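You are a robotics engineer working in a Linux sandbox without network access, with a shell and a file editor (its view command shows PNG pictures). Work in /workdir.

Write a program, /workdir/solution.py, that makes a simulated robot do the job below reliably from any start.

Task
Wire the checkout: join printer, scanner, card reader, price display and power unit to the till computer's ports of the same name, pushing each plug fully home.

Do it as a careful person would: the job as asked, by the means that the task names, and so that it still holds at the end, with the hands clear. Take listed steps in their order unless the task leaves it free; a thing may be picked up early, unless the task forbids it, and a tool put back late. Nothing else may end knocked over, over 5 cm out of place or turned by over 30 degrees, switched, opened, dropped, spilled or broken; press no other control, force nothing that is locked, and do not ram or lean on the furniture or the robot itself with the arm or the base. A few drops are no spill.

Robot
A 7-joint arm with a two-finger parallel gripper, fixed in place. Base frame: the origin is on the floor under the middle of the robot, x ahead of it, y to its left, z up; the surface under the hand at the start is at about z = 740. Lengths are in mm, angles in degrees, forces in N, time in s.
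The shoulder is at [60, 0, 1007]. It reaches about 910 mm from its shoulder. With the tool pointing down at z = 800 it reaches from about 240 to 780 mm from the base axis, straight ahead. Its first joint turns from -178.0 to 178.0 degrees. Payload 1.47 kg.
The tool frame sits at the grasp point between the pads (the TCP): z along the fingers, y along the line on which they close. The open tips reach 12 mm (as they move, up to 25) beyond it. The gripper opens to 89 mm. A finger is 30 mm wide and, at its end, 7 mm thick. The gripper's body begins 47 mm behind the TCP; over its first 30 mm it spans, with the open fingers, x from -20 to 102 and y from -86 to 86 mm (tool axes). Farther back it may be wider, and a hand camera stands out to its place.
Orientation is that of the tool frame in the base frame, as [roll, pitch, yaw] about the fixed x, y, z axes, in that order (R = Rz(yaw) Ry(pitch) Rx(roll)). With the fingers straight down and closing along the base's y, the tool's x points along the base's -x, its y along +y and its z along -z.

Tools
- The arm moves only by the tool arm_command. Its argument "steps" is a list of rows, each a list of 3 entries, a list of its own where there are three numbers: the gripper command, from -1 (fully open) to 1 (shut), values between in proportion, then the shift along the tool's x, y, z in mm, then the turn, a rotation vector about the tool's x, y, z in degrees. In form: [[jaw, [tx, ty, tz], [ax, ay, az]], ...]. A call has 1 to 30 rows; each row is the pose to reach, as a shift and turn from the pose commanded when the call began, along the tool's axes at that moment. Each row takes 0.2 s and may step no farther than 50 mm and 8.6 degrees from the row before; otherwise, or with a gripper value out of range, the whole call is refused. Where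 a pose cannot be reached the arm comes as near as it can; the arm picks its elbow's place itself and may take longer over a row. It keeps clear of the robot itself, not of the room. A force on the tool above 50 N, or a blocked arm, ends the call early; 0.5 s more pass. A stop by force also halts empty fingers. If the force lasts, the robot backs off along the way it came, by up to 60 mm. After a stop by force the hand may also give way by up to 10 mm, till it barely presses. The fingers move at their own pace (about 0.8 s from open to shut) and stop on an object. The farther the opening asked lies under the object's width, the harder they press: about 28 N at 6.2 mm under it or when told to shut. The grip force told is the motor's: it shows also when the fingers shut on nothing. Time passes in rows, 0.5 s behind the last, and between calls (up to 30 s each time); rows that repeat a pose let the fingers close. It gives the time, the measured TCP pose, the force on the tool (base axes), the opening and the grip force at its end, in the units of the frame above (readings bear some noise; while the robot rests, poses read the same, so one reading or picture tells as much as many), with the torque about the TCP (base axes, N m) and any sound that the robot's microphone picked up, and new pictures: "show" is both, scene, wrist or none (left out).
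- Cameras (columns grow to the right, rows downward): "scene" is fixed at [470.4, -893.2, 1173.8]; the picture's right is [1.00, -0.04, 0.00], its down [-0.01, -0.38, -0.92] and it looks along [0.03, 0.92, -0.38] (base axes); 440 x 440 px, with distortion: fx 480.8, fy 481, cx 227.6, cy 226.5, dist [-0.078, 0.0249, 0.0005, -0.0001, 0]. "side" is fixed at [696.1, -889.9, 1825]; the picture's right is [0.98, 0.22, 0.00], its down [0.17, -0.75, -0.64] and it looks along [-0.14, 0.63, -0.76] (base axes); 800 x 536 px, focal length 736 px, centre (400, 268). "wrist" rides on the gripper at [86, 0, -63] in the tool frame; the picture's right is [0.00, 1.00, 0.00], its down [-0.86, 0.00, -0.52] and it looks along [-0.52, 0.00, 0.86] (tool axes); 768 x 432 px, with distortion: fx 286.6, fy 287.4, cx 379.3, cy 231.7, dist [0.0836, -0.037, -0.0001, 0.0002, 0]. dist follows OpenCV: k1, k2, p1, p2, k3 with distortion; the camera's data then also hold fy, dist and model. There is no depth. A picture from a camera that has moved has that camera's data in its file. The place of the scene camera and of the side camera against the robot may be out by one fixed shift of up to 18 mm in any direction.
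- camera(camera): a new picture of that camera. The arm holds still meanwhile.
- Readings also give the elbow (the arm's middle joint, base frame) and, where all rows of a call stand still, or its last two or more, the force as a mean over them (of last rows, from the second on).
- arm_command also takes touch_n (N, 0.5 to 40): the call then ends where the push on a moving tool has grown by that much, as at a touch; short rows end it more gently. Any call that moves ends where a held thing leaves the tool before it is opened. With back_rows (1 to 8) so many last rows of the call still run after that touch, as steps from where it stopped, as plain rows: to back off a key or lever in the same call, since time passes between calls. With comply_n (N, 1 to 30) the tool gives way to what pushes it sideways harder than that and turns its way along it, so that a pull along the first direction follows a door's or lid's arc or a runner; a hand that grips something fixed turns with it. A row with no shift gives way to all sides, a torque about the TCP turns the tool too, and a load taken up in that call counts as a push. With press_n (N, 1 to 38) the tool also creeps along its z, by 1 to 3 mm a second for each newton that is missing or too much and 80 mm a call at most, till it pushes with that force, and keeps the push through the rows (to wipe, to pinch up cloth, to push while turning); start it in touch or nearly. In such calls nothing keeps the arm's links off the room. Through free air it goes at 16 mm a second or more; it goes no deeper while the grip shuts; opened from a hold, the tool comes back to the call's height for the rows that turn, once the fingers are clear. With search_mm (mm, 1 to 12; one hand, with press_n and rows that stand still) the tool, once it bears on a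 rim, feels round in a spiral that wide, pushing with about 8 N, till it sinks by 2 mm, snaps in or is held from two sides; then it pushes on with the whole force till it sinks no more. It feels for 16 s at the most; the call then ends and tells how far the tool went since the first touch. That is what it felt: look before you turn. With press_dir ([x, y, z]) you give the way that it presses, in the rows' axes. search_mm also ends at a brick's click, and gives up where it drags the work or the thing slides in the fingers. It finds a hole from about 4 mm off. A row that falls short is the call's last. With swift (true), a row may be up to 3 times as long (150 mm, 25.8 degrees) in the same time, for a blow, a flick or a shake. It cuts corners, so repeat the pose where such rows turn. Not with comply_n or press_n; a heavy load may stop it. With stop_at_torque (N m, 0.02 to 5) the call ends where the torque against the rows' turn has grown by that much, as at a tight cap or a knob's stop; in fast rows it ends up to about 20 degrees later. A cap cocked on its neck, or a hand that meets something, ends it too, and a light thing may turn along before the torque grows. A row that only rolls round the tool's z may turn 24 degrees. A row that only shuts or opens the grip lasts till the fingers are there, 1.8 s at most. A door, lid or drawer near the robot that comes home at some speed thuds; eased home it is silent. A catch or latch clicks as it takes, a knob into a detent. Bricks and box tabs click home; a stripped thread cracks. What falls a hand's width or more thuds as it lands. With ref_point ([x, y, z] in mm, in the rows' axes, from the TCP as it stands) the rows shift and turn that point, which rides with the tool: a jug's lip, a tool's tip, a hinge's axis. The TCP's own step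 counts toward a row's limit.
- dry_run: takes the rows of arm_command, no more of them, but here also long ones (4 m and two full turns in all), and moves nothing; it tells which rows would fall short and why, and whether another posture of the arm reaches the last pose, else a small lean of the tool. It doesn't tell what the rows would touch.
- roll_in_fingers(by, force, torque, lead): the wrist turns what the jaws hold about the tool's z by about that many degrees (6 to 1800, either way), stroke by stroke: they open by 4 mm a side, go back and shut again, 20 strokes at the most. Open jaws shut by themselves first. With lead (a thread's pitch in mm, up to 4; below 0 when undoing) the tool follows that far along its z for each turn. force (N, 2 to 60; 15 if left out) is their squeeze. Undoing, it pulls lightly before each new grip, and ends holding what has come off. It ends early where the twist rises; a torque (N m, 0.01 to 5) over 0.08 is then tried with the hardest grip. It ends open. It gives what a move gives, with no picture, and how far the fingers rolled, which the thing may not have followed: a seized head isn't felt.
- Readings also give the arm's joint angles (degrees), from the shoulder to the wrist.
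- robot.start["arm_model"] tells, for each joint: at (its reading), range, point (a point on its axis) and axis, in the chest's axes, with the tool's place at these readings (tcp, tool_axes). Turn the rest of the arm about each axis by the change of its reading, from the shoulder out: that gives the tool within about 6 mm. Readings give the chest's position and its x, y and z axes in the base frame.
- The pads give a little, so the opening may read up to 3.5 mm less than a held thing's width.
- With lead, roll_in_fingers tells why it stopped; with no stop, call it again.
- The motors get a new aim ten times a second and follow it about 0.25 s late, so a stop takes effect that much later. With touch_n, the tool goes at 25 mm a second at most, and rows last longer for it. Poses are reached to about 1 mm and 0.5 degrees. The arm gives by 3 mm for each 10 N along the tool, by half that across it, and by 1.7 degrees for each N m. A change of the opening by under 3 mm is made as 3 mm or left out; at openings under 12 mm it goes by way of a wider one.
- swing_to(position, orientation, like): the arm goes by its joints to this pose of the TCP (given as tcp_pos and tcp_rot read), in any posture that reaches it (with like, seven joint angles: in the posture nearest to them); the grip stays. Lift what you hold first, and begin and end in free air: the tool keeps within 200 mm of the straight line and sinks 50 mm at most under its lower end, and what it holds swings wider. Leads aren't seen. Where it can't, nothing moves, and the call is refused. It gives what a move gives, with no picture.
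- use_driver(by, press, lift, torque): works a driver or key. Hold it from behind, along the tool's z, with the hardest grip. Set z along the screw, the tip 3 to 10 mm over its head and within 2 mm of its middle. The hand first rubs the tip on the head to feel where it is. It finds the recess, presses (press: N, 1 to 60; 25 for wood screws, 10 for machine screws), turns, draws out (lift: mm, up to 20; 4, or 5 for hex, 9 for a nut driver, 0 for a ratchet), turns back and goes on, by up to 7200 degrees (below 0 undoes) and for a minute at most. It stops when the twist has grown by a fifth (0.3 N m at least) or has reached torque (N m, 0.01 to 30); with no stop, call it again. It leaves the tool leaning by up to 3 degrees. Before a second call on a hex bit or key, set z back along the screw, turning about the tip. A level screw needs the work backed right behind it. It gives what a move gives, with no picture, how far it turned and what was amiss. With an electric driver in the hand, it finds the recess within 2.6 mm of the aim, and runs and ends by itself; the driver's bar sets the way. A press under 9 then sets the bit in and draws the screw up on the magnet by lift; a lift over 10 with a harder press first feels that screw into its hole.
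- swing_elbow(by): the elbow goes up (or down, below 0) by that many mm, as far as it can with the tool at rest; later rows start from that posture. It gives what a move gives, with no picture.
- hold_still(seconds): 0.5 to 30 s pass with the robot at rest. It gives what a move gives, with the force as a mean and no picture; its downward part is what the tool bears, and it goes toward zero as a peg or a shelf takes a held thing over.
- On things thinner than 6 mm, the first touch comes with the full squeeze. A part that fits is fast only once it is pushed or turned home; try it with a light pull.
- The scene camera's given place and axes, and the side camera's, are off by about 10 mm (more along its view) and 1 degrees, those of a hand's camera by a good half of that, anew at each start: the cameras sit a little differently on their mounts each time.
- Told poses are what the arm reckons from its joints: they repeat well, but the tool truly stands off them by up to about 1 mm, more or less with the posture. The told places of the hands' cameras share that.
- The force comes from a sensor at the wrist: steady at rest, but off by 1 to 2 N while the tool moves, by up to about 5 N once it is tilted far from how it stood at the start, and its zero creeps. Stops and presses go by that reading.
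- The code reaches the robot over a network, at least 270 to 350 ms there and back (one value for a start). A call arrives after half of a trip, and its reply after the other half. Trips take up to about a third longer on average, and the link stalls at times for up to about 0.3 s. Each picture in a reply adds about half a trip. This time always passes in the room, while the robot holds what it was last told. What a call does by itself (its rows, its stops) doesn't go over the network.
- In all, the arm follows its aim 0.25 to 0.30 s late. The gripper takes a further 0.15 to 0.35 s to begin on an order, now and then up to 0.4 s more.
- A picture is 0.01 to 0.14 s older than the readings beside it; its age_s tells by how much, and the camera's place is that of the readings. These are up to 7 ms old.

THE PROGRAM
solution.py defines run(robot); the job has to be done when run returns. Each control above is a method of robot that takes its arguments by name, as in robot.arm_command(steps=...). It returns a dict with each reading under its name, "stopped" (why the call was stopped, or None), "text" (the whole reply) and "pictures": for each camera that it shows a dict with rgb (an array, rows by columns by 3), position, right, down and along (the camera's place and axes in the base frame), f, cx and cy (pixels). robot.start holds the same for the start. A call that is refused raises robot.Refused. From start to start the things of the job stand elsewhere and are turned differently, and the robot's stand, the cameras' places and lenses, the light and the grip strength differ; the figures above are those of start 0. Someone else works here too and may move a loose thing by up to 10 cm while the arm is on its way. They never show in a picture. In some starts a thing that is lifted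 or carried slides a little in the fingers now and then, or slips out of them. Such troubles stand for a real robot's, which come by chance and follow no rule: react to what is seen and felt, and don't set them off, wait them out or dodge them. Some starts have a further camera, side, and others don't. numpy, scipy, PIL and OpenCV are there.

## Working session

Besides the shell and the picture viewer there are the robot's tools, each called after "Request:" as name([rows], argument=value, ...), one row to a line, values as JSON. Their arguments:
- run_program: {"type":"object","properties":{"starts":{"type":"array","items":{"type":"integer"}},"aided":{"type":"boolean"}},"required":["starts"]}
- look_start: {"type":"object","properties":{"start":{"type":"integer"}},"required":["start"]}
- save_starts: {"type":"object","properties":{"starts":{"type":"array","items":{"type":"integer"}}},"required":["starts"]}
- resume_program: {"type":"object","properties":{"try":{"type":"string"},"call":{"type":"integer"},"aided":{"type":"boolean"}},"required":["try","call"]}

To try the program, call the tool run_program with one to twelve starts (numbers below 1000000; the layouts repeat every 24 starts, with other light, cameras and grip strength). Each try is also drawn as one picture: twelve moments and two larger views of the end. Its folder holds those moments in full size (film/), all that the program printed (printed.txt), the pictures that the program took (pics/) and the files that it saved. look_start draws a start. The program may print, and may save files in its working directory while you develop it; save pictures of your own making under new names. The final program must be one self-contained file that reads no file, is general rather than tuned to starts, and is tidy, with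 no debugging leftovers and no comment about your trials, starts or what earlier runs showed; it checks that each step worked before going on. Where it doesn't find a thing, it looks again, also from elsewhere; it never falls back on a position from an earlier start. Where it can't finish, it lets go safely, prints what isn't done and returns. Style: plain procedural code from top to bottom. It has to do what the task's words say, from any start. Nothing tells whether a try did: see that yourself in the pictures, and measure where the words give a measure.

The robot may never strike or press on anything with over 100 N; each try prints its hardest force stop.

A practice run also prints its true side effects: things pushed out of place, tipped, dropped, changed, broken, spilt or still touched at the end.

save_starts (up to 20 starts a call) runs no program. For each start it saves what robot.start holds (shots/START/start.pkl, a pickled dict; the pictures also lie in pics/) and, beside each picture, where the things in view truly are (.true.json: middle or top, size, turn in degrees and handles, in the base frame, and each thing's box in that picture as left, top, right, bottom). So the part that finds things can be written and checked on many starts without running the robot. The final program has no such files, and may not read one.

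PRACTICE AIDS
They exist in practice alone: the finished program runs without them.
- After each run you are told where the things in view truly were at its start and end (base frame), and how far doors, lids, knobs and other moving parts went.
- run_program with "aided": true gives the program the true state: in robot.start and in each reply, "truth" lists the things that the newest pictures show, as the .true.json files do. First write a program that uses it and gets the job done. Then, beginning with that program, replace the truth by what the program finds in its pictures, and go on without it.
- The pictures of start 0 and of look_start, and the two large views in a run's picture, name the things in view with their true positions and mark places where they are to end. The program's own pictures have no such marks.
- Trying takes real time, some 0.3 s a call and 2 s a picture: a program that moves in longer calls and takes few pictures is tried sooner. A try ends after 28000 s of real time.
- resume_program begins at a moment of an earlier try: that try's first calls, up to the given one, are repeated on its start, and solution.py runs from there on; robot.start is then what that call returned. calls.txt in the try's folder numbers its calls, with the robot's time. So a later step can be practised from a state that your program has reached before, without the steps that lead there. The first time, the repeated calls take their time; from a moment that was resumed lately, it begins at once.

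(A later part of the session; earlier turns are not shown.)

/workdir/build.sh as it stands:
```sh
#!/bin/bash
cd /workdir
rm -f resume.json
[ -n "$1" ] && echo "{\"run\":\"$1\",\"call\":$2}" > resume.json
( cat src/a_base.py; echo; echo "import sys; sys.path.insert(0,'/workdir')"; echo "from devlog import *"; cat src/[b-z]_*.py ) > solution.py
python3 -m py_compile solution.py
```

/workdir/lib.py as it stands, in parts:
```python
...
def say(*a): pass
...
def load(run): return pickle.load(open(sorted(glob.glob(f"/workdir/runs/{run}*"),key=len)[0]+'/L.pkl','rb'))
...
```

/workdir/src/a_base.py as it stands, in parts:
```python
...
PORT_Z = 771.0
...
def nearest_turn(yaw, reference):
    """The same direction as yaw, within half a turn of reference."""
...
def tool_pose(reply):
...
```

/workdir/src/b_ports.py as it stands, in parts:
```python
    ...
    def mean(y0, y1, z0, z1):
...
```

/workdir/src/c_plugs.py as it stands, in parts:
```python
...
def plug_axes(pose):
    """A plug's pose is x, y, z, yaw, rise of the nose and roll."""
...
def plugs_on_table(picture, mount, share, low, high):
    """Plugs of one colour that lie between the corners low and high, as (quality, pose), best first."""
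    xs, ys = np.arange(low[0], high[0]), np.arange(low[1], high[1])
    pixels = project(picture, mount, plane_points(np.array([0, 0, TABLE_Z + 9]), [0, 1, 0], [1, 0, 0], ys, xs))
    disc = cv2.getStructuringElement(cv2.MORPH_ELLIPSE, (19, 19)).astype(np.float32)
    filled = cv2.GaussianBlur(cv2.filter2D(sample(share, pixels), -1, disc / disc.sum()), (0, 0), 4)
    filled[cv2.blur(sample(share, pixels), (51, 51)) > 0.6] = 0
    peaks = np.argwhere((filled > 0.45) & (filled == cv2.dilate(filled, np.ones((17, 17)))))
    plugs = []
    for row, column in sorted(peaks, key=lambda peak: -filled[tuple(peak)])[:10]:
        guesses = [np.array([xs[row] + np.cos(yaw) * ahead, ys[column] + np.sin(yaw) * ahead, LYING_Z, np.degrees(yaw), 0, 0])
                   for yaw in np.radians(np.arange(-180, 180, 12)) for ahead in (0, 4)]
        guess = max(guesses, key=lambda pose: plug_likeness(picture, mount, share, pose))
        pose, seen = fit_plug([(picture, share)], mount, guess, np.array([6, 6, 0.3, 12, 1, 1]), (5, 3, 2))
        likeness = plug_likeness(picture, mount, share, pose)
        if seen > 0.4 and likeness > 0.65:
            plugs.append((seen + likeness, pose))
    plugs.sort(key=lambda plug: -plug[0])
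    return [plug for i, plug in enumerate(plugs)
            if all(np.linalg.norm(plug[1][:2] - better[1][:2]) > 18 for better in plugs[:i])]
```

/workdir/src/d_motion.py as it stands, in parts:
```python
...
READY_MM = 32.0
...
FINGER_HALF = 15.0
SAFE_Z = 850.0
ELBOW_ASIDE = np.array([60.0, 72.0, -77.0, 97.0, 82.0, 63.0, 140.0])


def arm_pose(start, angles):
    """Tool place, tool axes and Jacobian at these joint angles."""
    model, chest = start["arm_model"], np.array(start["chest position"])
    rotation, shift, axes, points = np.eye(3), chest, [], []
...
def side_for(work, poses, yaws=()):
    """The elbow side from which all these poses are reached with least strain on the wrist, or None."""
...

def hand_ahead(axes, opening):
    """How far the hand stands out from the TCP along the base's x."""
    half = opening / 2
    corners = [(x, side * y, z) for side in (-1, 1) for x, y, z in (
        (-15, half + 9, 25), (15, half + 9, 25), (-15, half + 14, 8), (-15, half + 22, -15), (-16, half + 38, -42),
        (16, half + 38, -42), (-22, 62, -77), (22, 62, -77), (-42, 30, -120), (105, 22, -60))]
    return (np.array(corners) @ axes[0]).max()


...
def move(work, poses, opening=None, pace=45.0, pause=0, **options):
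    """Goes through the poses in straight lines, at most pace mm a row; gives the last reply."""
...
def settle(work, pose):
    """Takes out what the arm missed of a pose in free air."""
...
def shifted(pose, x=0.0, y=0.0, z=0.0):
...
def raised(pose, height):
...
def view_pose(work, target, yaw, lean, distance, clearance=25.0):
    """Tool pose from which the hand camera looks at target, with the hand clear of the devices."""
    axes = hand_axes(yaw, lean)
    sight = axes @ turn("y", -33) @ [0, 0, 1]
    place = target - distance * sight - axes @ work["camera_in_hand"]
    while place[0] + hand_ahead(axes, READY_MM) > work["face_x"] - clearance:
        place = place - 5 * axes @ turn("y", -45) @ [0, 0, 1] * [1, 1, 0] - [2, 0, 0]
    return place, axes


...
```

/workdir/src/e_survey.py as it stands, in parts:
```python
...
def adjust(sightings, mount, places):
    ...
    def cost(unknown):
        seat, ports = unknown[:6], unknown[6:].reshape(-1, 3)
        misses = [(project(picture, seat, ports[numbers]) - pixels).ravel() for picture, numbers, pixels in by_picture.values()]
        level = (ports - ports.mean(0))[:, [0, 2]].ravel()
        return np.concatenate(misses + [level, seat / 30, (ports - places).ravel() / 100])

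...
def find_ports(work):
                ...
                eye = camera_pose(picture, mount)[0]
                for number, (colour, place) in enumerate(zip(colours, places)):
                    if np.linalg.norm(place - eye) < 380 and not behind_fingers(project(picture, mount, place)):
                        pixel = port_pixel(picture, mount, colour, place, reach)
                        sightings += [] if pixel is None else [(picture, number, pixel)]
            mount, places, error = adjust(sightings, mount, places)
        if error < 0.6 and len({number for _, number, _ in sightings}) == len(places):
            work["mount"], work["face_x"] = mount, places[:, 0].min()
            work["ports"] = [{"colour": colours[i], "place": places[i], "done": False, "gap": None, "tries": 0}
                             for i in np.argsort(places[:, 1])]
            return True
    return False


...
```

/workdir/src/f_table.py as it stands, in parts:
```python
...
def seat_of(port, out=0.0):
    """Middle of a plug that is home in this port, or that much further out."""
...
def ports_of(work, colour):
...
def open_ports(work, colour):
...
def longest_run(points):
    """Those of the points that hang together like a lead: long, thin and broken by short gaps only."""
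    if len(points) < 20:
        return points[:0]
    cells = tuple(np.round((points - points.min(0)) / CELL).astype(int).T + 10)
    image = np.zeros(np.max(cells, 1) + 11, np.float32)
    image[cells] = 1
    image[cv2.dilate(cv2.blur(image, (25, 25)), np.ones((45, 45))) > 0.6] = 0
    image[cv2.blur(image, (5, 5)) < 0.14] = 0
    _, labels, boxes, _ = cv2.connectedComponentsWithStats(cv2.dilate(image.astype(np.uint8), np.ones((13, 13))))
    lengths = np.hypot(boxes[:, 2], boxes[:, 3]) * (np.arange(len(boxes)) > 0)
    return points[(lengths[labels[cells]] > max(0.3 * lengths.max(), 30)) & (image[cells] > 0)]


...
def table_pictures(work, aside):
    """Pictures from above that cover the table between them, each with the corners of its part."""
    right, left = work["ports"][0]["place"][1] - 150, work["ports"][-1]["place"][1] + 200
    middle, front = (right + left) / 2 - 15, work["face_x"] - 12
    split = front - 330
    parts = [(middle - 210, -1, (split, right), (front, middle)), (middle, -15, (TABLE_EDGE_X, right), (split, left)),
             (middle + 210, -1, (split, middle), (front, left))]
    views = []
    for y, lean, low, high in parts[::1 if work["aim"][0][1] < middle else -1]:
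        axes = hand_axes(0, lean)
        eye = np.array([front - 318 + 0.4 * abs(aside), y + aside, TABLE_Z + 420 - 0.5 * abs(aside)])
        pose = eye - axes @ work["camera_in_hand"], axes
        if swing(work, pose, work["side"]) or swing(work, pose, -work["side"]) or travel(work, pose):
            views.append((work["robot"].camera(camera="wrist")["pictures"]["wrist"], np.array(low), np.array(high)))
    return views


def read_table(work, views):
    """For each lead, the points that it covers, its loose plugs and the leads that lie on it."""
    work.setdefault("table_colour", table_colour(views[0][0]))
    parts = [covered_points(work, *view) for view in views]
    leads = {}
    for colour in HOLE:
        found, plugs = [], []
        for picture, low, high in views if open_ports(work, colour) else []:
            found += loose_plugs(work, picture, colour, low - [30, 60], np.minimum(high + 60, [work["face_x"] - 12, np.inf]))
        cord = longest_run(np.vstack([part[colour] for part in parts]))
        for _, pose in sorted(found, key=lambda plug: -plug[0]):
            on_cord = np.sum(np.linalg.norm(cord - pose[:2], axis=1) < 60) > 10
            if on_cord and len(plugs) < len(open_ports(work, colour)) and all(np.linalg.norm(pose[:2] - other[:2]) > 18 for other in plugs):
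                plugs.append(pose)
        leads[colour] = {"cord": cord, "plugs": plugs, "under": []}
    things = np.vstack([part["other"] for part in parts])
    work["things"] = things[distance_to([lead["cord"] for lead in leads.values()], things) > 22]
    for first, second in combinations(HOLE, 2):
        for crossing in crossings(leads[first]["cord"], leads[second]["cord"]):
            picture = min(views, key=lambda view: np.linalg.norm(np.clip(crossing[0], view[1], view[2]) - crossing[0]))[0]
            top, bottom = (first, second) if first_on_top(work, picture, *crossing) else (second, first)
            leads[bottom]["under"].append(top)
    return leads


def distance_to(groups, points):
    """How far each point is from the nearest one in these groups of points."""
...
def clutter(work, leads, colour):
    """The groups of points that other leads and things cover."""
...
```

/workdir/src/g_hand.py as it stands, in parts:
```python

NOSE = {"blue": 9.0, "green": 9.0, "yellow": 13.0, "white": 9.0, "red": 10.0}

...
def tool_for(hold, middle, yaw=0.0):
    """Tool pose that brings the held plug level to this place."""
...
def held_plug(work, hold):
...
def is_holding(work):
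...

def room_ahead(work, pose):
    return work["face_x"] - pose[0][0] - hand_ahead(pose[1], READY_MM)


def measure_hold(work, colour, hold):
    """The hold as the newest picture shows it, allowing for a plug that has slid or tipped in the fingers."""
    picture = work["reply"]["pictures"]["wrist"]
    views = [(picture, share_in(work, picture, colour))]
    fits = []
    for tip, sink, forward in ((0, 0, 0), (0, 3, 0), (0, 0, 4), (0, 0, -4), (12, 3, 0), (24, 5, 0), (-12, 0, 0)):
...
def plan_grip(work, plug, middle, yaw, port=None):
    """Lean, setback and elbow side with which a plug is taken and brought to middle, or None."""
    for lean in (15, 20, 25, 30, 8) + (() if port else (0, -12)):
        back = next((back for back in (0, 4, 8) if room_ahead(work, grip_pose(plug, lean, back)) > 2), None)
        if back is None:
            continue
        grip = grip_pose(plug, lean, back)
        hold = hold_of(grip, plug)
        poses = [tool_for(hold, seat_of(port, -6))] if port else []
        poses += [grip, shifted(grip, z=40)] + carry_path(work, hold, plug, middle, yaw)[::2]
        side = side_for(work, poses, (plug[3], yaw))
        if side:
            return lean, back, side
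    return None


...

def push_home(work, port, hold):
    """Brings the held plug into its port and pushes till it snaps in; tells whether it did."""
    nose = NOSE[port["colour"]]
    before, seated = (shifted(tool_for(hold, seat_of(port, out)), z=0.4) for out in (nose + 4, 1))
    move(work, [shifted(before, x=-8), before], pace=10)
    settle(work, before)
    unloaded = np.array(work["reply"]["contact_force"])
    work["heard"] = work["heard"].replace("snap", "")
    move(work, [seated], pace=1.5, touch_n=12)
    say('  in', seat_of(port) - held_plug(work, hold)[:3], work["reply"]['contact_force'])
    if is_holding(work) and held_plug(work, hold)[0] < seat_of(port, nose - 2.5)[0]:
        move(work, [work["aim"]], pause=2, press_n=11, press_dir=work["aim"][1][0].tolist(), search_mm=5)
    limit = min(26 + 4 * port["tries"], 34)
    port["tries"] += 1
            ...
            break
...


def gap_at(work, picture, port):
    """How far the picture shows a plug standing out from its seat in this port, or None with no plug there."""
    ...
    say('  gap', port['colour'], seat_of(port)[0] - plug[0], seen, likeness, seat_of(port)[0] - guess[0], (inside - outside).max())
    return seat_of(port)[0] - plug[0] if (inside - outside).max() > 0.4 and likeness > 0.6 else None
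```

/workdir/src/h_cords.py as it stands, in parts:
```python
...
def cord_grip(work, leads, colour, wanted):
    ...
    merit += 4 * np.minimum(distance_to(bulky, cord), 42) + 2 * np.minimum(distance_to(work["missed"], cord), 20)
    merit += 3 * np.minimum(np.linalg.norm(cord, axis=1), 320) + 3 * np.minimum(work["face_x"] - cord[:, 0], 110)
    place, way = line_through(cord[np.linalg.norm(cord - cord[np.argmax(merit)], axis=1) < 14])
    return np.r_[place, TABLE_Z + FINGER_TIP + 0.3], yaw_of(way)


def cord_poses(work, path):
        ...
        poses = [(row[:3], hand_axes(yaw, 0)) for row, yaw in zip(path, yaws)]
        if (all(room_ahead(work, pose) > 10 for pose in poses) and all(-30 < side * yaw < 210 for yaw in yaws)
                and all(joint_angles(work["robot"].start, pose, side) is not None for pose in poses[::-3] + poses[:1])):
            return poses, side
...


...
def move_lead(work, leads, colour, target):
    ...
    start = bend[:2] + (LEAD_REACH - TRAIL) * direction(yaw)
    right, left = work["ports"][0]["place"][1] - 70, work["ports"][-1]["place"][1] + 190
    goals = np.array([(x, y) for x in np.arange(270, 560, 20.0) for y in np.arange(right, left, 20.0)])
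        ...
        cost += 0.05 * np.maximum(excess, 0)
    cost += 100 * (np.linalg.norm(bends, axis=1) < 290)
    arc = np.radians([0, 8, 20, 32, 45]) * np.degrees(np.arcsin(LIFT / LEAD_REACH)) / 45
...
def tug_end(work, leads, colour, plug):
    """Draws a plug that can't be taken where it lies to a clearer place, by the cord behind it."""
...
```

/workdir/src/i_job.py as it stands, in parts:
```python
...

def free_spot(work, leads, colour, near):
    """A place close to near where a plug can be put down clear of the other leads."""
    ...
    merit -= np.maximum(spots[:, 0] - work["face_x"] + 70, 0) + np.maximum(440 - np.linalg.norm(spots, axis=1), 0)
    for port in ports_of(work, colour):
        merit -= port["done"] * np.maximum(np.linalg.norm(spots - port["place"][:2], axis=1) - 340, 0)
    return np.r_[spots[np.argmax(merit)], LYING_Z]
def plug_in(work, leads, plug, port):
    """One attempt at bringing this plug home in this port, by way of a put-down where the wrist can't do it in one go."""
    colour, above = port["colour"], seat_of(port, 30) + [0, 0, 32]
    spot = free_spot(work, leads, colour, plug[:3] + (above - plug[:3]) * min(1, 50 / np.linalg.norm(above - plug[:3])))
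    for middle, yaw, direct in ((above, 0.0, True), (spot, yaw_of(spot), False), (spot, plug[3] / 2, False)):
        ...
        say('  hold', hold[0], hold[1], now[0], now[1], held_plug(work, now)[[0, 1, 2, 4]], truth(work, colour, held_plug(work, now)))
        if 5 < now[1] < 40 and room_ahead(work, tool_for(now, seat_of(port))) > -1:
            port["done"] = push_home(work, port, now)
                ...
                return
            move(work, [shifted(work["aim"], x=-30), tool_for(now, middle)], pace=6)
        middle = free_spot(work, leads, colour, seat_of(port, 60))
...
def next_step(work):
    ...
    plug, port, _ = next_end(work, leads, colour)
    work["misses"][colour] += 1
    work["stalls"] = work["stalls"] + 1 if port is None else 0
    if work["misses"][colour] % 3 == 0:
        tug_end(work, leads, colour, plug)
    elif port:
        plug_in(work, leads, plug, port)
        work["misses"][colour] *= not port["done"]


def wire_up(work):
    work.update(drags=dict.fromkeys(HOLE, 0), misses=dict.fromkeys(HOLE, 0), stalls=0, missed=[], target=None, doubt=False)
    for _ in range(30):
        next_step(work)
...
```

```bash
cd /workdir && cp -r src src_017 && python3 - <<'E'
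import re
def sub(f,a,b):
    s=open('src/'+f).read(); assert s.count(a)==1,(f,a,s.count(a)); open('src/'+f,'w').write(s.replace(a,b))
# plug guesses must have their tail on the table side
sub('c_plugs.py','''                   for yaw in np.radians(np.arange(-180, 180, 12)) for ahead in (0, 4)]
''','''                   for yaw in np.radians(np.arange(-180, 180, 12)) for ahead in (0, 4) if xs[row] - 32 * np.cos(yaw) < high[0] + 5]
''')
# hand clearance at the side
sub('d_motion.py','''def hand_ahead(axes, opening):
    """How far the hand stands out from the TCP along the base's x."""
    half = opening / 2
    corners = [(x, side * y, z) for side in (-1, 1) for x, y, z in (
        (-15, half + 9, 25), (15, half + 9, 25), (-15, half + 14, 8), (-15, half + 22, -15), (-16, half + 38, -42),
        (16, half + 38, -42), (-22, 62, -77), (22, 62, -77), (-42, 30, -120), (105, 22, -60))]
    return (np.array(corners) @ axes[0]).max()
''','''def room_ahead(work, pose):
    """How far the hand stays from the fronts of the devices."""
    return work["face_x"] - pose[0][0] - (HAND @ pose[1][0]).max()


def room_aside(work, pose):
    """How far hand and wrist stay within the free stretch beside the last device."""
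    return work["ports"][-1]["place"][1] + FREE_BESIDE - pose[0][1] - (np.vstack([HAND, WRIST]) @ pose[1][1]).max()
''')
sub('d_motion.py','''SAFE_Z = 850.0
''','''SAFE_Z = 850.0
FREE_BESIDE = 230.0
HAND = np.array([(x, side * y, z) for side in (-1, 1) for x, y, z in (
    (-15, 25, 25), (15, 25, 25), (-15, 30, 8), (-15, 38, -15), (-16, 54, -42), (16, 54, -42), (-22, 62, -77),
    (22, 62, -77), (-42, 30, -120), (105, 22, -60))])
WRIST = np.array([(x, side * y, z) for side in (-1, 1) for x, y, z in ((-80, 35, -120), (-60, 60, -340), (60, 60, -340))])
''')
sub('d_motion.py','''    while place[0] + hand_ahead(axes, READY_MM) > work["face_x"] - clearance:''','''    while room_ahead(work, (place, axes)) < clearance:''')
sub('g_hand.py','''def room_ahead(work, pose):
    return work["face_x"] - pose[0][0] - hand_ahead(pose[1], READY_MM)


''','')
sub('g_hand.py','''        side = side_for(work, poses, (plug[3], yaw))
        if side:''','''        side = side_for(work, poses, (plug[3], yaw))
        if side and all(room_aside(work, pose) > 0 for pose in poses):''')
sub('h_cords.py','''        if (all(room_ahead(work, pose) > 10 for pose in poses) and all(-30 < side * yaw < 210 for yaw in yaws)
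''','''        if (all(room_ahead(work, pose) > 10 and room_aside(work, pose) > 0 for pose in poses)
                and all(-30 < side * yaw < 210 for yaw in yaws)
''')
sub('h_cords.py','''work["ports"][-1]["place"][1] + 190''','''work["ports"][-1]["place"][1] + FREE_BESIDE - 80''')
sub('h_cords.py','''    cost += 100 * (np.linalg.norm(bends, axis=1) < 290)''','''    cost += 100 * ((np.linalg.norm(bends, axis=1) < 290) | (bends[:, 1] > left - 5))''')
sub('h_cords.py','''    merit += 3 * np.minimum(np.linalg.norm(cord, axis=1), 320) + 3 * np.minimum(work["face_x"] - cord[:, 0], 110)
''','''    merit += 3 * np.minimum(np.linalg.norm(cord, axis=1), 320) + 3 * np.minimum(work["face_x"] - cord[:, 0], 110)
    merit += 3 * np.minimum(work["ports"][-1]["place"][1] + FREE_BESIDE - cord[:, 1], 100)
''')
# port height as a prior
sub('e_survey.py','''        level = (ports - ports.mean(0))[:, [0, 2]].ravel()
''','''        level = (ports - [ports[:, 0].mean(), 0, PORT_Z])[:, [0, 2]].ravel()
''')
# cord masks
sub('f_table.py','''    _, labels, boxes, _ = cv2.connectedComponentsWithStats(cv2.dilate(image.astype(np.uint8), np.ones((13, 13))))
    lengths = np.hypot(boxes[:, 2], boxes[:, 3]) * (np.arange(len(boxes)) > 0)
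    return points[(lengths[labels[cells]] > max(0.3 * lengths.max(), 30)) & (image[cells] > 0)]
''','''    labels = cv2.connectedComponents(cv2.dilate(image.astype(np.uint8), np.ones((15, 15))))[1][cells] * (image[cells] > 0)
    sizes = np.bincount(labels, labels > 0)
    return points[(labels == np.argmax(sizes)) & (sizes.max() > 60)]
''')
sub('f_table.py','''    image[cv2.dilate(cv2.blur(image, (25, 25)), np.ones((45, 45))) > 0.6] = 0
''','''    image[cv2.dilate(cv2.blur(image, (23, 23)), np.ones((45, 45))) > 0.85] = 0
''')
sub('f_table.py','''    right, left = work["ports"][0]["place"][1] - 150, work["ports"][-1]["place"][1] + 200
    middle, front = (right + left) / 2 - 15, work["face_x"] - 12
''','''    right, left = work["ports"][0]["place"][1] - 200, work["ports"][-1]["place"][1] + FREE_BESIDE
    middle, front = (right + left) / 2, work["face_x"] - 12
''')
sub('f_table.py','''        cord = longest_run(np.vstack([part[colour] for part in parts]))
''','''        points = np.vstack([part[colour] for part in parts])
        if colour == "white":
            points = points[distance_to([leads["blue"]["cord"]], points) > 5]
        cord = longest_run(points[points[:, 1] > work["ports"][0]["place"][1] - 100])
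''')
sub('g_hand.py','''    return seat_of(port)[0] - plug[0] if (inside - outside).max() > 0.4 and likeness > 0.6 else None''','''    return seat_of(port)[0] - plug[0] if likeness > 0.68 else None''')
# push
s=open('src/g_hand.py').read()
a=s.index('def push_home'); b=s.index('def gap_at')
s=s[:a]+'''def push_on(work, unloaded, give_up_if_stiff):
    """Pushes the held plug on in short steps, yielding sideways, till it snaps in or the push is as firm as allowed."""
    track = []
    for _ in range(20):
        force, pose = work["reply"]["contact_force"] - unloaded, tool_pose(work["reply"])
        track += [pose[0][0]] if -force[0] > 9 else []
        stiff = give_up_if_stiff and -force[0] > 21 and track[-1] - track[0] < 0.7
        if "snap" in work["heard"] or not is_holding(work) or stiff or -force[0] > FIRM_N or room_ahead(work, pose) < -3:
            return
        give = 0.2 * (force[1:] - np.clip(force[1:], -1, 1))
        ahead = np.clip((12 + force[0]) / 3, 1.4, 4) if np.linalg.norm(give) < 0.7 else 0.5
        move(work, [shifted(work["aim"], ahead, *give)], pace=1.5)
        say('  push', work["seat"] - held_plug(work, work["hold"])[:3], work["reply"]['contact_force'])


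def push_home(work, port, hold):
    """Brings the held plug into its port, feeling for the hole if it meets the rim; tells whether it snapped in."""
    nose = NOSE[port["colour"]]
    before, seated = (tool_for(hold, seat_of(port, out)) for out in (nose + 4, 1))
    move(work, [raised(shifted(before, x=-10), work["aim"][0][2]), shifted(before, x=-8), before], pace=10)
    settle(work, before)
    unloaded = np.array(work["reply"]["contact_force"])
    work["heard"] = work["heard"].replace("snap", "")
    move(work, [seated], pace=1.5, touch_n=12)
    say('  in', seat_of(port) - held_plug(work, hold)[:3], work["reply"]['contact_force']); work.update(seat=seat_of(port), hold=hold)
    if held_plug(work, hold)[0] > seat_of(port, nose - 2.5)[0]:
        push_on(work, unloaded, True)
    if is_holding(work) and "snap" not in work["heard"]:
        move(work, [tool_pose(work["reply"])])
        move(work, [work["aim"]], pause=2, press_n=11, press_dir=work["aim"][1][0].tolist(), search_mm=5)
        push_on(work, unloaded, False)
    return "snap" in work["heard"]


'''+s[b:]
s=s.replace('NOSE = {','FIRM_N = 33.0\nNOSE = {')
open('src/g_hand.py','w').write(s)
sub('e_survey.py',''', "gap": None, "tries": 0}''',''', "gap": None}''')
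# job
sub('i_job.py','''    colour, above = port["colour"], seat_of(port, 30) + [0, 0, 32]
''','''    colour = port["colour"]
    above = seat_of(port, 30) + [0, 34 if port is ports_of(work, colour)[0] else -34, 32]
''')
sub('i_job.py','if 5 < now[1] < 40 and','if 5 < now[1] < 46 and')
sub('i_job.py','''            move(work, [shifted(work["aim"], x=-30), tool_for(now, middle)], pace=6)''','''            move(work, [shifted(work["aim"], x=-30), shifted(work["aim"], x=-35, z=32)], pace=6)''')
sub('i_job.py','''    for port in ports_of(work, colour):
        merit -= port["done"]''','''    merit -= np.maximum(spots[:, 1] - work["ports"][-1]["place"][1] - 60, 0)
    for port in ports_of(work, colour):
        merit -= port["done"]''')
sub('i_job.py','''    work["misses"][colour] += 1
    work["stalls"] = work["stalls"] + 1 if port is None else 0
    if work["misses"][colour] % 3 == 0:
        tug_end(work, leads, colour, plug)
    elif port:
''','''    work["stalls"] = work["stalls"] + 1 if port is None else 0
    crowded = port is not None and work["tugs"] < 2 and is_crowded(work, leads, colour, plug)
    work["misses"][colour] += not crowded
    work["tugs"] = work["tugs"] + 1 if crowded else 0
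    if crowded or work["misses"][colour] % 3 == 0:
        tug_end(work, leads, colour, plug)
    elif port:
''')
sub('i_job.py','''def free_spot(''','''def is_crowded(work, leads, colour, plug):
    """Whether anything lies across this plug or where the fingers would come down beside it."""
    others, own = (((points - plug[:2]) @ plug_axes(plug)[:2, :2]).T
                   for points in (np.vstack(clutter(work, leads, colour)), leads[colour]["cord"]))
    near = (np.abs(others[0]) < 24) & (np.abs(others[1]) < 21)
    curled = (np.abs(own[0] + 6) < 16) & (np.abs(np.abs(own[1]) - 20) < 4)
    return near.sum() + curled.sum() > 6


def free_spot(''')
sub('i_job.py','stalls=0, missed','stalls=0, tugs=0, missed')
sub('i_job.py','range(30)','range(50)')
E
cat > t_all.py <<'E'
from lib import *
import sys
from multiprocessing import Pool
def one(d):
    L,W,S,M=pickle.load(open(d+'/L.pkl','rb')); out=[]
    for k,(n,w,old) in enumerate(S,1):
        if old is None: continue
        leads=read_table(w,w['views']); T=[t for r in L[n-6:n] for t in r[2].get('truth',[]) if t['name'].endswith('plug')]
        for c,l in leads.items():
            need=len(open_ports(w,c)); cr=[is_crowded(w,leads,c,p) for p in l['plugs']]
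            bad=[np.round(p[[0,1,3]]).tolist() for p in l['plugs'] if T and not any(t['name'][0]==c[0] and np.linalg.norm(p[:2]-t['centre'][:2])<8 and abs(nearest_turn(t['yaw']+90-p[3],0))<15 for t in T)]
            if len(l['plugs'])!=need or any(cr) or bad or abs(len(l['cord'])-len(old[c]['cord']))>60: out.append('%d%s:%d/%d%s%s n%d>%d'%(k,c[0],len(l['plugs']),need,' C' if any(cr) else '',bad or '',len(old[c]['cord']),len(l['cord'])))
    return d,out
for d,o in Pool(6).imap(one,sorted(sum([glob.glob(f'runs/{a}*') for a in sys.argv[1:]],[]))): print(d,' | '.join(o))
E
nproc; time OMP_NUM_THREADS=1 python3 t_all.py 017
```

```text
2
runs/017_start0 2g:2/2 C n959>959 | 2w:2/2 n1220>928 | 3w:2/2 n1227>930 | 4y:2/2 C n1127>1127 | 4w:1/1 n1200>910 | 5y:2/2 C n1138>1138 | 5w:0/0 n1066>772 | 6y:2/2 C n1136>1136 | 6w:0/0 n1044>761 | 6r:1/2 n751>385 | 7w:0/0 n1044>734 | 7r:1/2 n737>375 | 8w:0/0 n1021>731 | 8r:1/2 n728>374 | 9w:0/0 n1040>742 | 9r:1/2 n753>379 | 10w:0/0 n1038>735 | 10r:1/2 n742>376 | 11w:0/0 n1041>725 | 11r:1/2 n756>383 | 12w:0/0 n1057>738 | 12r:1/2 n756>385 | 13w:0/0 n1029>735 | 13r:1/2 C n1006>546 | 14w:0/0 n1017>732
runs/017_start13 2y:2/2 n1685>1144 | 2w:2/2 n1090>822 | 3w:2/2 n1081>816 | 4w:2/2 n1100>818 | 5y:1/2 n1150>1150 | 5w:2/2 n1109>830 | 5r:1/2 n865>468 | 6y:1/2 n1155>1155 | 6w:1/1 n1026>741 | 6r:1/2 n872>471 | 7y:1/2 n1156>1156 | 7w:1/1 n1040>765 | 7r:1/2 n874>468 | 8y:1/2 n1151>1151 | 8w:0/0 n931>656 | 8r:1/2 n861>465 | 9y:1/2 n1157>1157 | 9w:0/0 n904>625 | 9r:1/2 n872>471 | 10y:1/2 C n1161>1161 | 10w:0/0 n897>627 | 10r:1/2 n866>461 | 11y:1/2 C n1157>1157 | 11w:0/0 n890>623 | 11r:1/2 n870>466 | 12y:1/2 C n1612>1094 | 12w:0/0 n949>586 | 12r:1/2 n686>425 | 13y:1/2 C n1158>1158 | 13w:0/0 n894>625 | 13r:1/2 n863>457 | 14w:0/0 n902>631 | 14r:1/2 n859>459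 | 15y:2/2 C n1059>1059 | 15w:0/0 n886>613 | 15r:1/2 n847>452 | 16w:0/0 n895>627 | 16r:1/2 n860>457 | 17w:0/0 n897>635 | 17r:1/2 n855>462 | 18w:0/0 n904>630 | 18r:1/2 n938>492 | 19y:1/2 C n469>1049 | 19w:0/0 n915>628 | 19r:1/1 C n825>825 | 20y:1/2 C n461>1079 | 20w:0/0 n900>619 | 21w:0/0 n962>579 | 22w:0/0 n894>608 | 23y:1/1 C n1036>1036 | 23w:0/0 n891>614 | 24w:0/0 n904>620 | 25w:0/0 n891>617 | 26g:0/1 n619>619 | 26w:0/0 n864>594 | 27g:0/1 n608>608 | 27w:0/0 n871>599 | 28g:0/1 n608>608 | 28y:0/0 n1119>617 | 28w:0/0 n926>576 | 29w:0/0 n880>605 | 30g:0/1 n622>622 | 30w:0/0 n868>596 | 31g:1/1[[718.0, -10.0, 4.0]] n622>622 | 31y:0/0 n1121>621 | 31w:0/0 n905>560
runs/017_start20 2y:2/2 C n1085>1085 | 2w:2/2 n1105>812 | 3w:2/2 n1108>806 | 4w:2/2 n1190>818 | 4r:1/2 n892>567 | 5w:2/2 n1186>806 | 5r:1/2 n882>564 | 6w:2/2 n1153>815 | 6r:1/2 n881>569 | 7w:2/2 n1165>798 | 7r:1/2 n892>565 | 8w:2/2 n1175>798 | 8r:1/2 n896>563 | 9w:2/2 n1198>807 | 9r:1/2 n892>568 | 10w:2/2 n1186>798 | 10r:1/2 n893>564 | 11w:2/2 n1091>811 | 12w:2/2 n1085>811 | 13g:1/1 C n921>921 | 13w:2/2 n1066>798 | 14w:2/2 n1077>807 | 15w:2/2 n1132>811 | 16w:2/2 n1095>802 | 18w:1/1 n1040>765 | 19w:0/0 n915>647 | 20w:0/0 n961>647
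runs/017_start5 2b:2/2 C n965>965 | 2w:2/2 n1198>898 | 3b:1/2 n931>513 | 3w:2/2 n1258>909 | 4b:1/2 n930>515 | 4y:1/2 n989>496 | 4w:2/2 n1225>908 | 5y:1/2 n1002>505 | 5w:2/2 n1233>903 | 6y:1/2 n985>494 | 6w:2/2 n1304>908 | 7y:1/2 n983>494 | 7w:2/2 n1296>903 | 8y:1/2 n994>499 | 8w:2/2 n1280>897 | 9y:1/2 n986>496 | 9w:2/2 n1276>906 | 10y:1/2 n983>494 | 10w:2/2 n1275>896 | 11y:1/2 n974>491 | 11w:2/2 n1276>899 | 12b:1/2[[457.0, 552.0, 6.0]] n994>569 | 12y:1/2 n1002>501 | 12w:2/2 n1303>913 | 13b:1/1[[378.0, 507.0, 89.0]] n684>684 | 13y:1/2 n987>494 | 13w:2/2 n1324>910 | 14b:1/1[[455.0, 486.0, 48.0]] n669>669 | 14y:1/2 n989>495 | 14w:2/2 n1307>904 | 15b:1/1[[636.0, 489.0, -1.0]] n696>696 | 15y:1/2 n986>497 | 15w:2/2 n1265>903 | 16b:1/1[[564.0, 452.0, 15.0]] n669>669 | 16y:1/2 n996>500 | 16w:2/2 n1273>901 | 17b:1/1[[635.0, 489.0, -1.0]] n705>705 | 17y:1/2 n987>497 | 17w:2/2 n1249>898 | 18b:1/1[[638.0, 489.0, -0.0]] n689>689 | 18y:1/2 n998>503 | 18w:2/2 n1258>898 | 19b:1/1[[565.0, 454.0, 21.0]] n656>656 | 19y:1/2 n991>496 | 19w:2/2 n1302>899 | 20b:1/1[[637.0, 489.0, 1.0]] n711>711 | 20y:1/2 n998>505 | 20w:2/2 n1274>911 | 21b:1/1[[638.0, 489.0, 0.0]] n715>715 | 21y:1/2 n988>497 | 21w:2/2 n1224>895 | 22b:1/1[[566.0, 448.0, 15.0]] n688>688 | 22y:1/2 n994>499 | 22w:2/2 n1268>893 | 23b:1/1[[636.0, 489.0, 1.0]] n702>702 | 23y:1/2 n995>503 | 23w:2/2 n1239>901 | 24b:1/1[[637.0, 489.0, 1.0]] n707>707 | 24y:1/2 n1006>506 | 24w:2/2 n1250>901 | 25b:1/1[[636.0, 489.0, 1.0]] n689>689 | 25y:1/2 n965>486 | 25w:2/2 n1253>895 | 26b:1/1[[636.0, 489.0, 2.0]] n697>697 | 26y:1/2 n984>492 | 26w:2/2 n1234>905 | 27b:1/1[[636.0, 489.0, 2.0]] n706>706 | 27y:1/2 n979>491 | 27w:1/1 n1131>816 | 28b:1/1[[636.0, 489.0, 2.0]] n714>714 | 28y:1/2 n979>490 | 28w:0/0 n999>678 | 29b:1/1[[636.0, 489.0, 2.0]] n706>706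 | 29w:0/0 n983>660 | 29r:2/2 C n997>997 | 30b:1/1[[636.0, 489.0, 2.0]] n714>714 | 30w:0/0 n993>657 | 31b:1/1[[636.0, 489.0, 1.0]] n694>694 | 31w:0/0 n979>676
runs/017_start6 2g:2/2 C n873>873 | 2w:2/2 n1141>841 | 3g:2/2 C n882>882 | 3w:2/2 n1137>832 | 4g:2/2 C n872>872 | 4w:2/2 n1129>828 | 5g:2/2 C n883>883 | 5w:2/2 n1134>828 | 6g:1/1 C n838>838 | 6w:2/2 n1164>840 | 7g:1/1 C n806>806 | 7w:2/2 n1208>834 | 7r:2/2 C n349>916 | 8g:1/1 C n811>811 | 8w:2/2 n1213>839 | 8r:2/2 C n351>909 | 9g:1/1 C n815>815 | 9w:2/2 n1218>833 | 9r:2/2 C n355>918 | 10b:1/2 n933>933 | 10g:0/1 n781>781 | 10w:2/2 n1173>827 | 10r:2/2 C n325>960 | 11b:2/2[[414.0, -122.0, 89.0]] n874>874 | 11g:0/1 n767>767 | 11w:2/2 n1189>819 | 11r:2/2 C n321>962 | 12b:2/2[[414.0, -122.0, 89.0]] n878>878 | 12w:2/2 n1203>837 | 13b:2/2[[414.0, -123.0, 89.0]] n871>871 | 13w:2/2 n1200>822 | 14b:2/2[[414.0, -122.0, 88.0]] n871>871 | 15b:2/2[[414.0, -122.0, 88.0]] n876>876 | 15w:0/0 n987>614 | 16b:2/2[[414.0, -122.0, 89.0]] n878>878 | 16w:0/0 n953>596 | 17b:2/2[[414.0, -122.0, 89.0]] n877>877 | 17y:1/1 C n1084>1084 | 17w:0/0 n978>616 | 18b:2/2[[414.0, -123.0, 89.0]] n868>868 | 18w:0/0 n965>596 | 19b:2/2[[640.0, 288.0, 29.0]] n984>984 | 19w:0/0 n902>602 | 20b:1/1[[641.0, 285.0, 39.0]] n792>792 | 20w:0/0 n926>594 | 21w:0/0 n924>585 | 22w:0/0 n921>584 | 23w:0/0 n859>279
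runs/017_start8 2g:2/2 C n952>952 | 2w:2/2 n1123>853 | 3g:2/2 C n946>946 | 3w:2/2 n1158>861 | 4g:2/2 C n959>959 | 4w:2/2 n1119>840 | 5g:2/2 C n948>948 | 5w:2/2 n1125>848 | 6g:1/1 C n818>818 | 6w:2/2 n1143>856 | 7w:2/2 n1127>846 | 8w:2/2 n1076>787 | 9w:2/2 n1066>787 | 10w:2/2 n1082>789 | 11w:2/2 n1086>783 | 12w:2/2 n1076>786 | 13w:1/1[[488.0, -415.0, -102.0]] n799>766 | 14w:1/1 n1036>754 | 15w:0/0 n955>650 | 16w:0/0 n929>640 | 17w:0/0 n942>638 | 18w:0/0 n932>617 | 19w:0/0 n879>604
real	1m58.572s
user	3m18.829s
sys	0m13.730s
```

```bash
cd /workdir && python3 - <<'E'
def sub(f,a,b):
    s=open('src/'+f).read(); assert s.count(a)==1,(f,a,s.count(a)); open('src/'+f,'w').write(s.replace(a,b))
sub('f_table.py','return points[(labels == np.argmax(sizes)) & (sizes.max() > 60)]','return points[sizes[labels] > max(0.3 * sizes.max(), 60)]')
E
cat > t_all.py <<'E'
from lib import *
import sys
from multiprocessing import Pool
def one(d):
    L,W,S,M=pickle.load(open(d+'/L.pkl','rb')); out=[]; last={}
    for k,(n,w,old) in enumerate(S,1):
        if old is None or k%2: continue
        leads=read_table(w,w['views'])
        for c,l in leads.items():
            need=len(open_ports(w,c)); P=l['cord']; span=np.linalg.norm(np.ptp(P,axis=0)) if len(P) else 0
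            msg='%d/%d'%(len(l['plugs']),need)*(len(l['plugs'])!=need)+('span%d'%span)*(not 150<span<470)+('n%d'%len(P))*(not 500<len(P)<1250)
            if msg and last.get(c)!=msg[:3]: out.append('%d%s:%s'%(k,c[0],msg))
            last[c]=msg[:3]
    return d,out
for d,o in Pool(2).imap(one,sorted(sum([glob.glob(f'runs/{a}*') for a in sys.argv[1:]],[]))): print(d,' | '.join(o))
E
OMP_NUM_THREADS=1 python3 t_all.py 017; python3 t_cords.py 0.5 2 017_start5:6 017_start6:7 017_start13:12,19
```

```text
runs/017_start0 10b:n442 | 12b:n375 | 14b:n385
runs/017_start13 6y:1/2 | 20y:1/2 | 26g:0/1
runs/017_start20 
runs/017_start5 
runs/017_start6 10b:1/2 | 10g:0/1 | 22b:n500
runs/017_start8 
```

View /workdir/tmp/a.png

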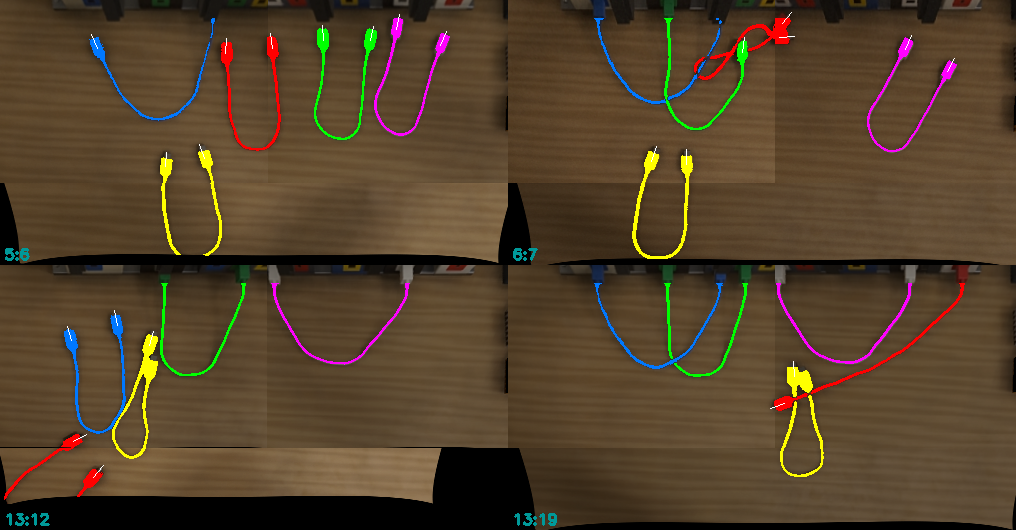

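```bash
cd /workdir && ./build.sh && echo ok
```

```text
ok
```

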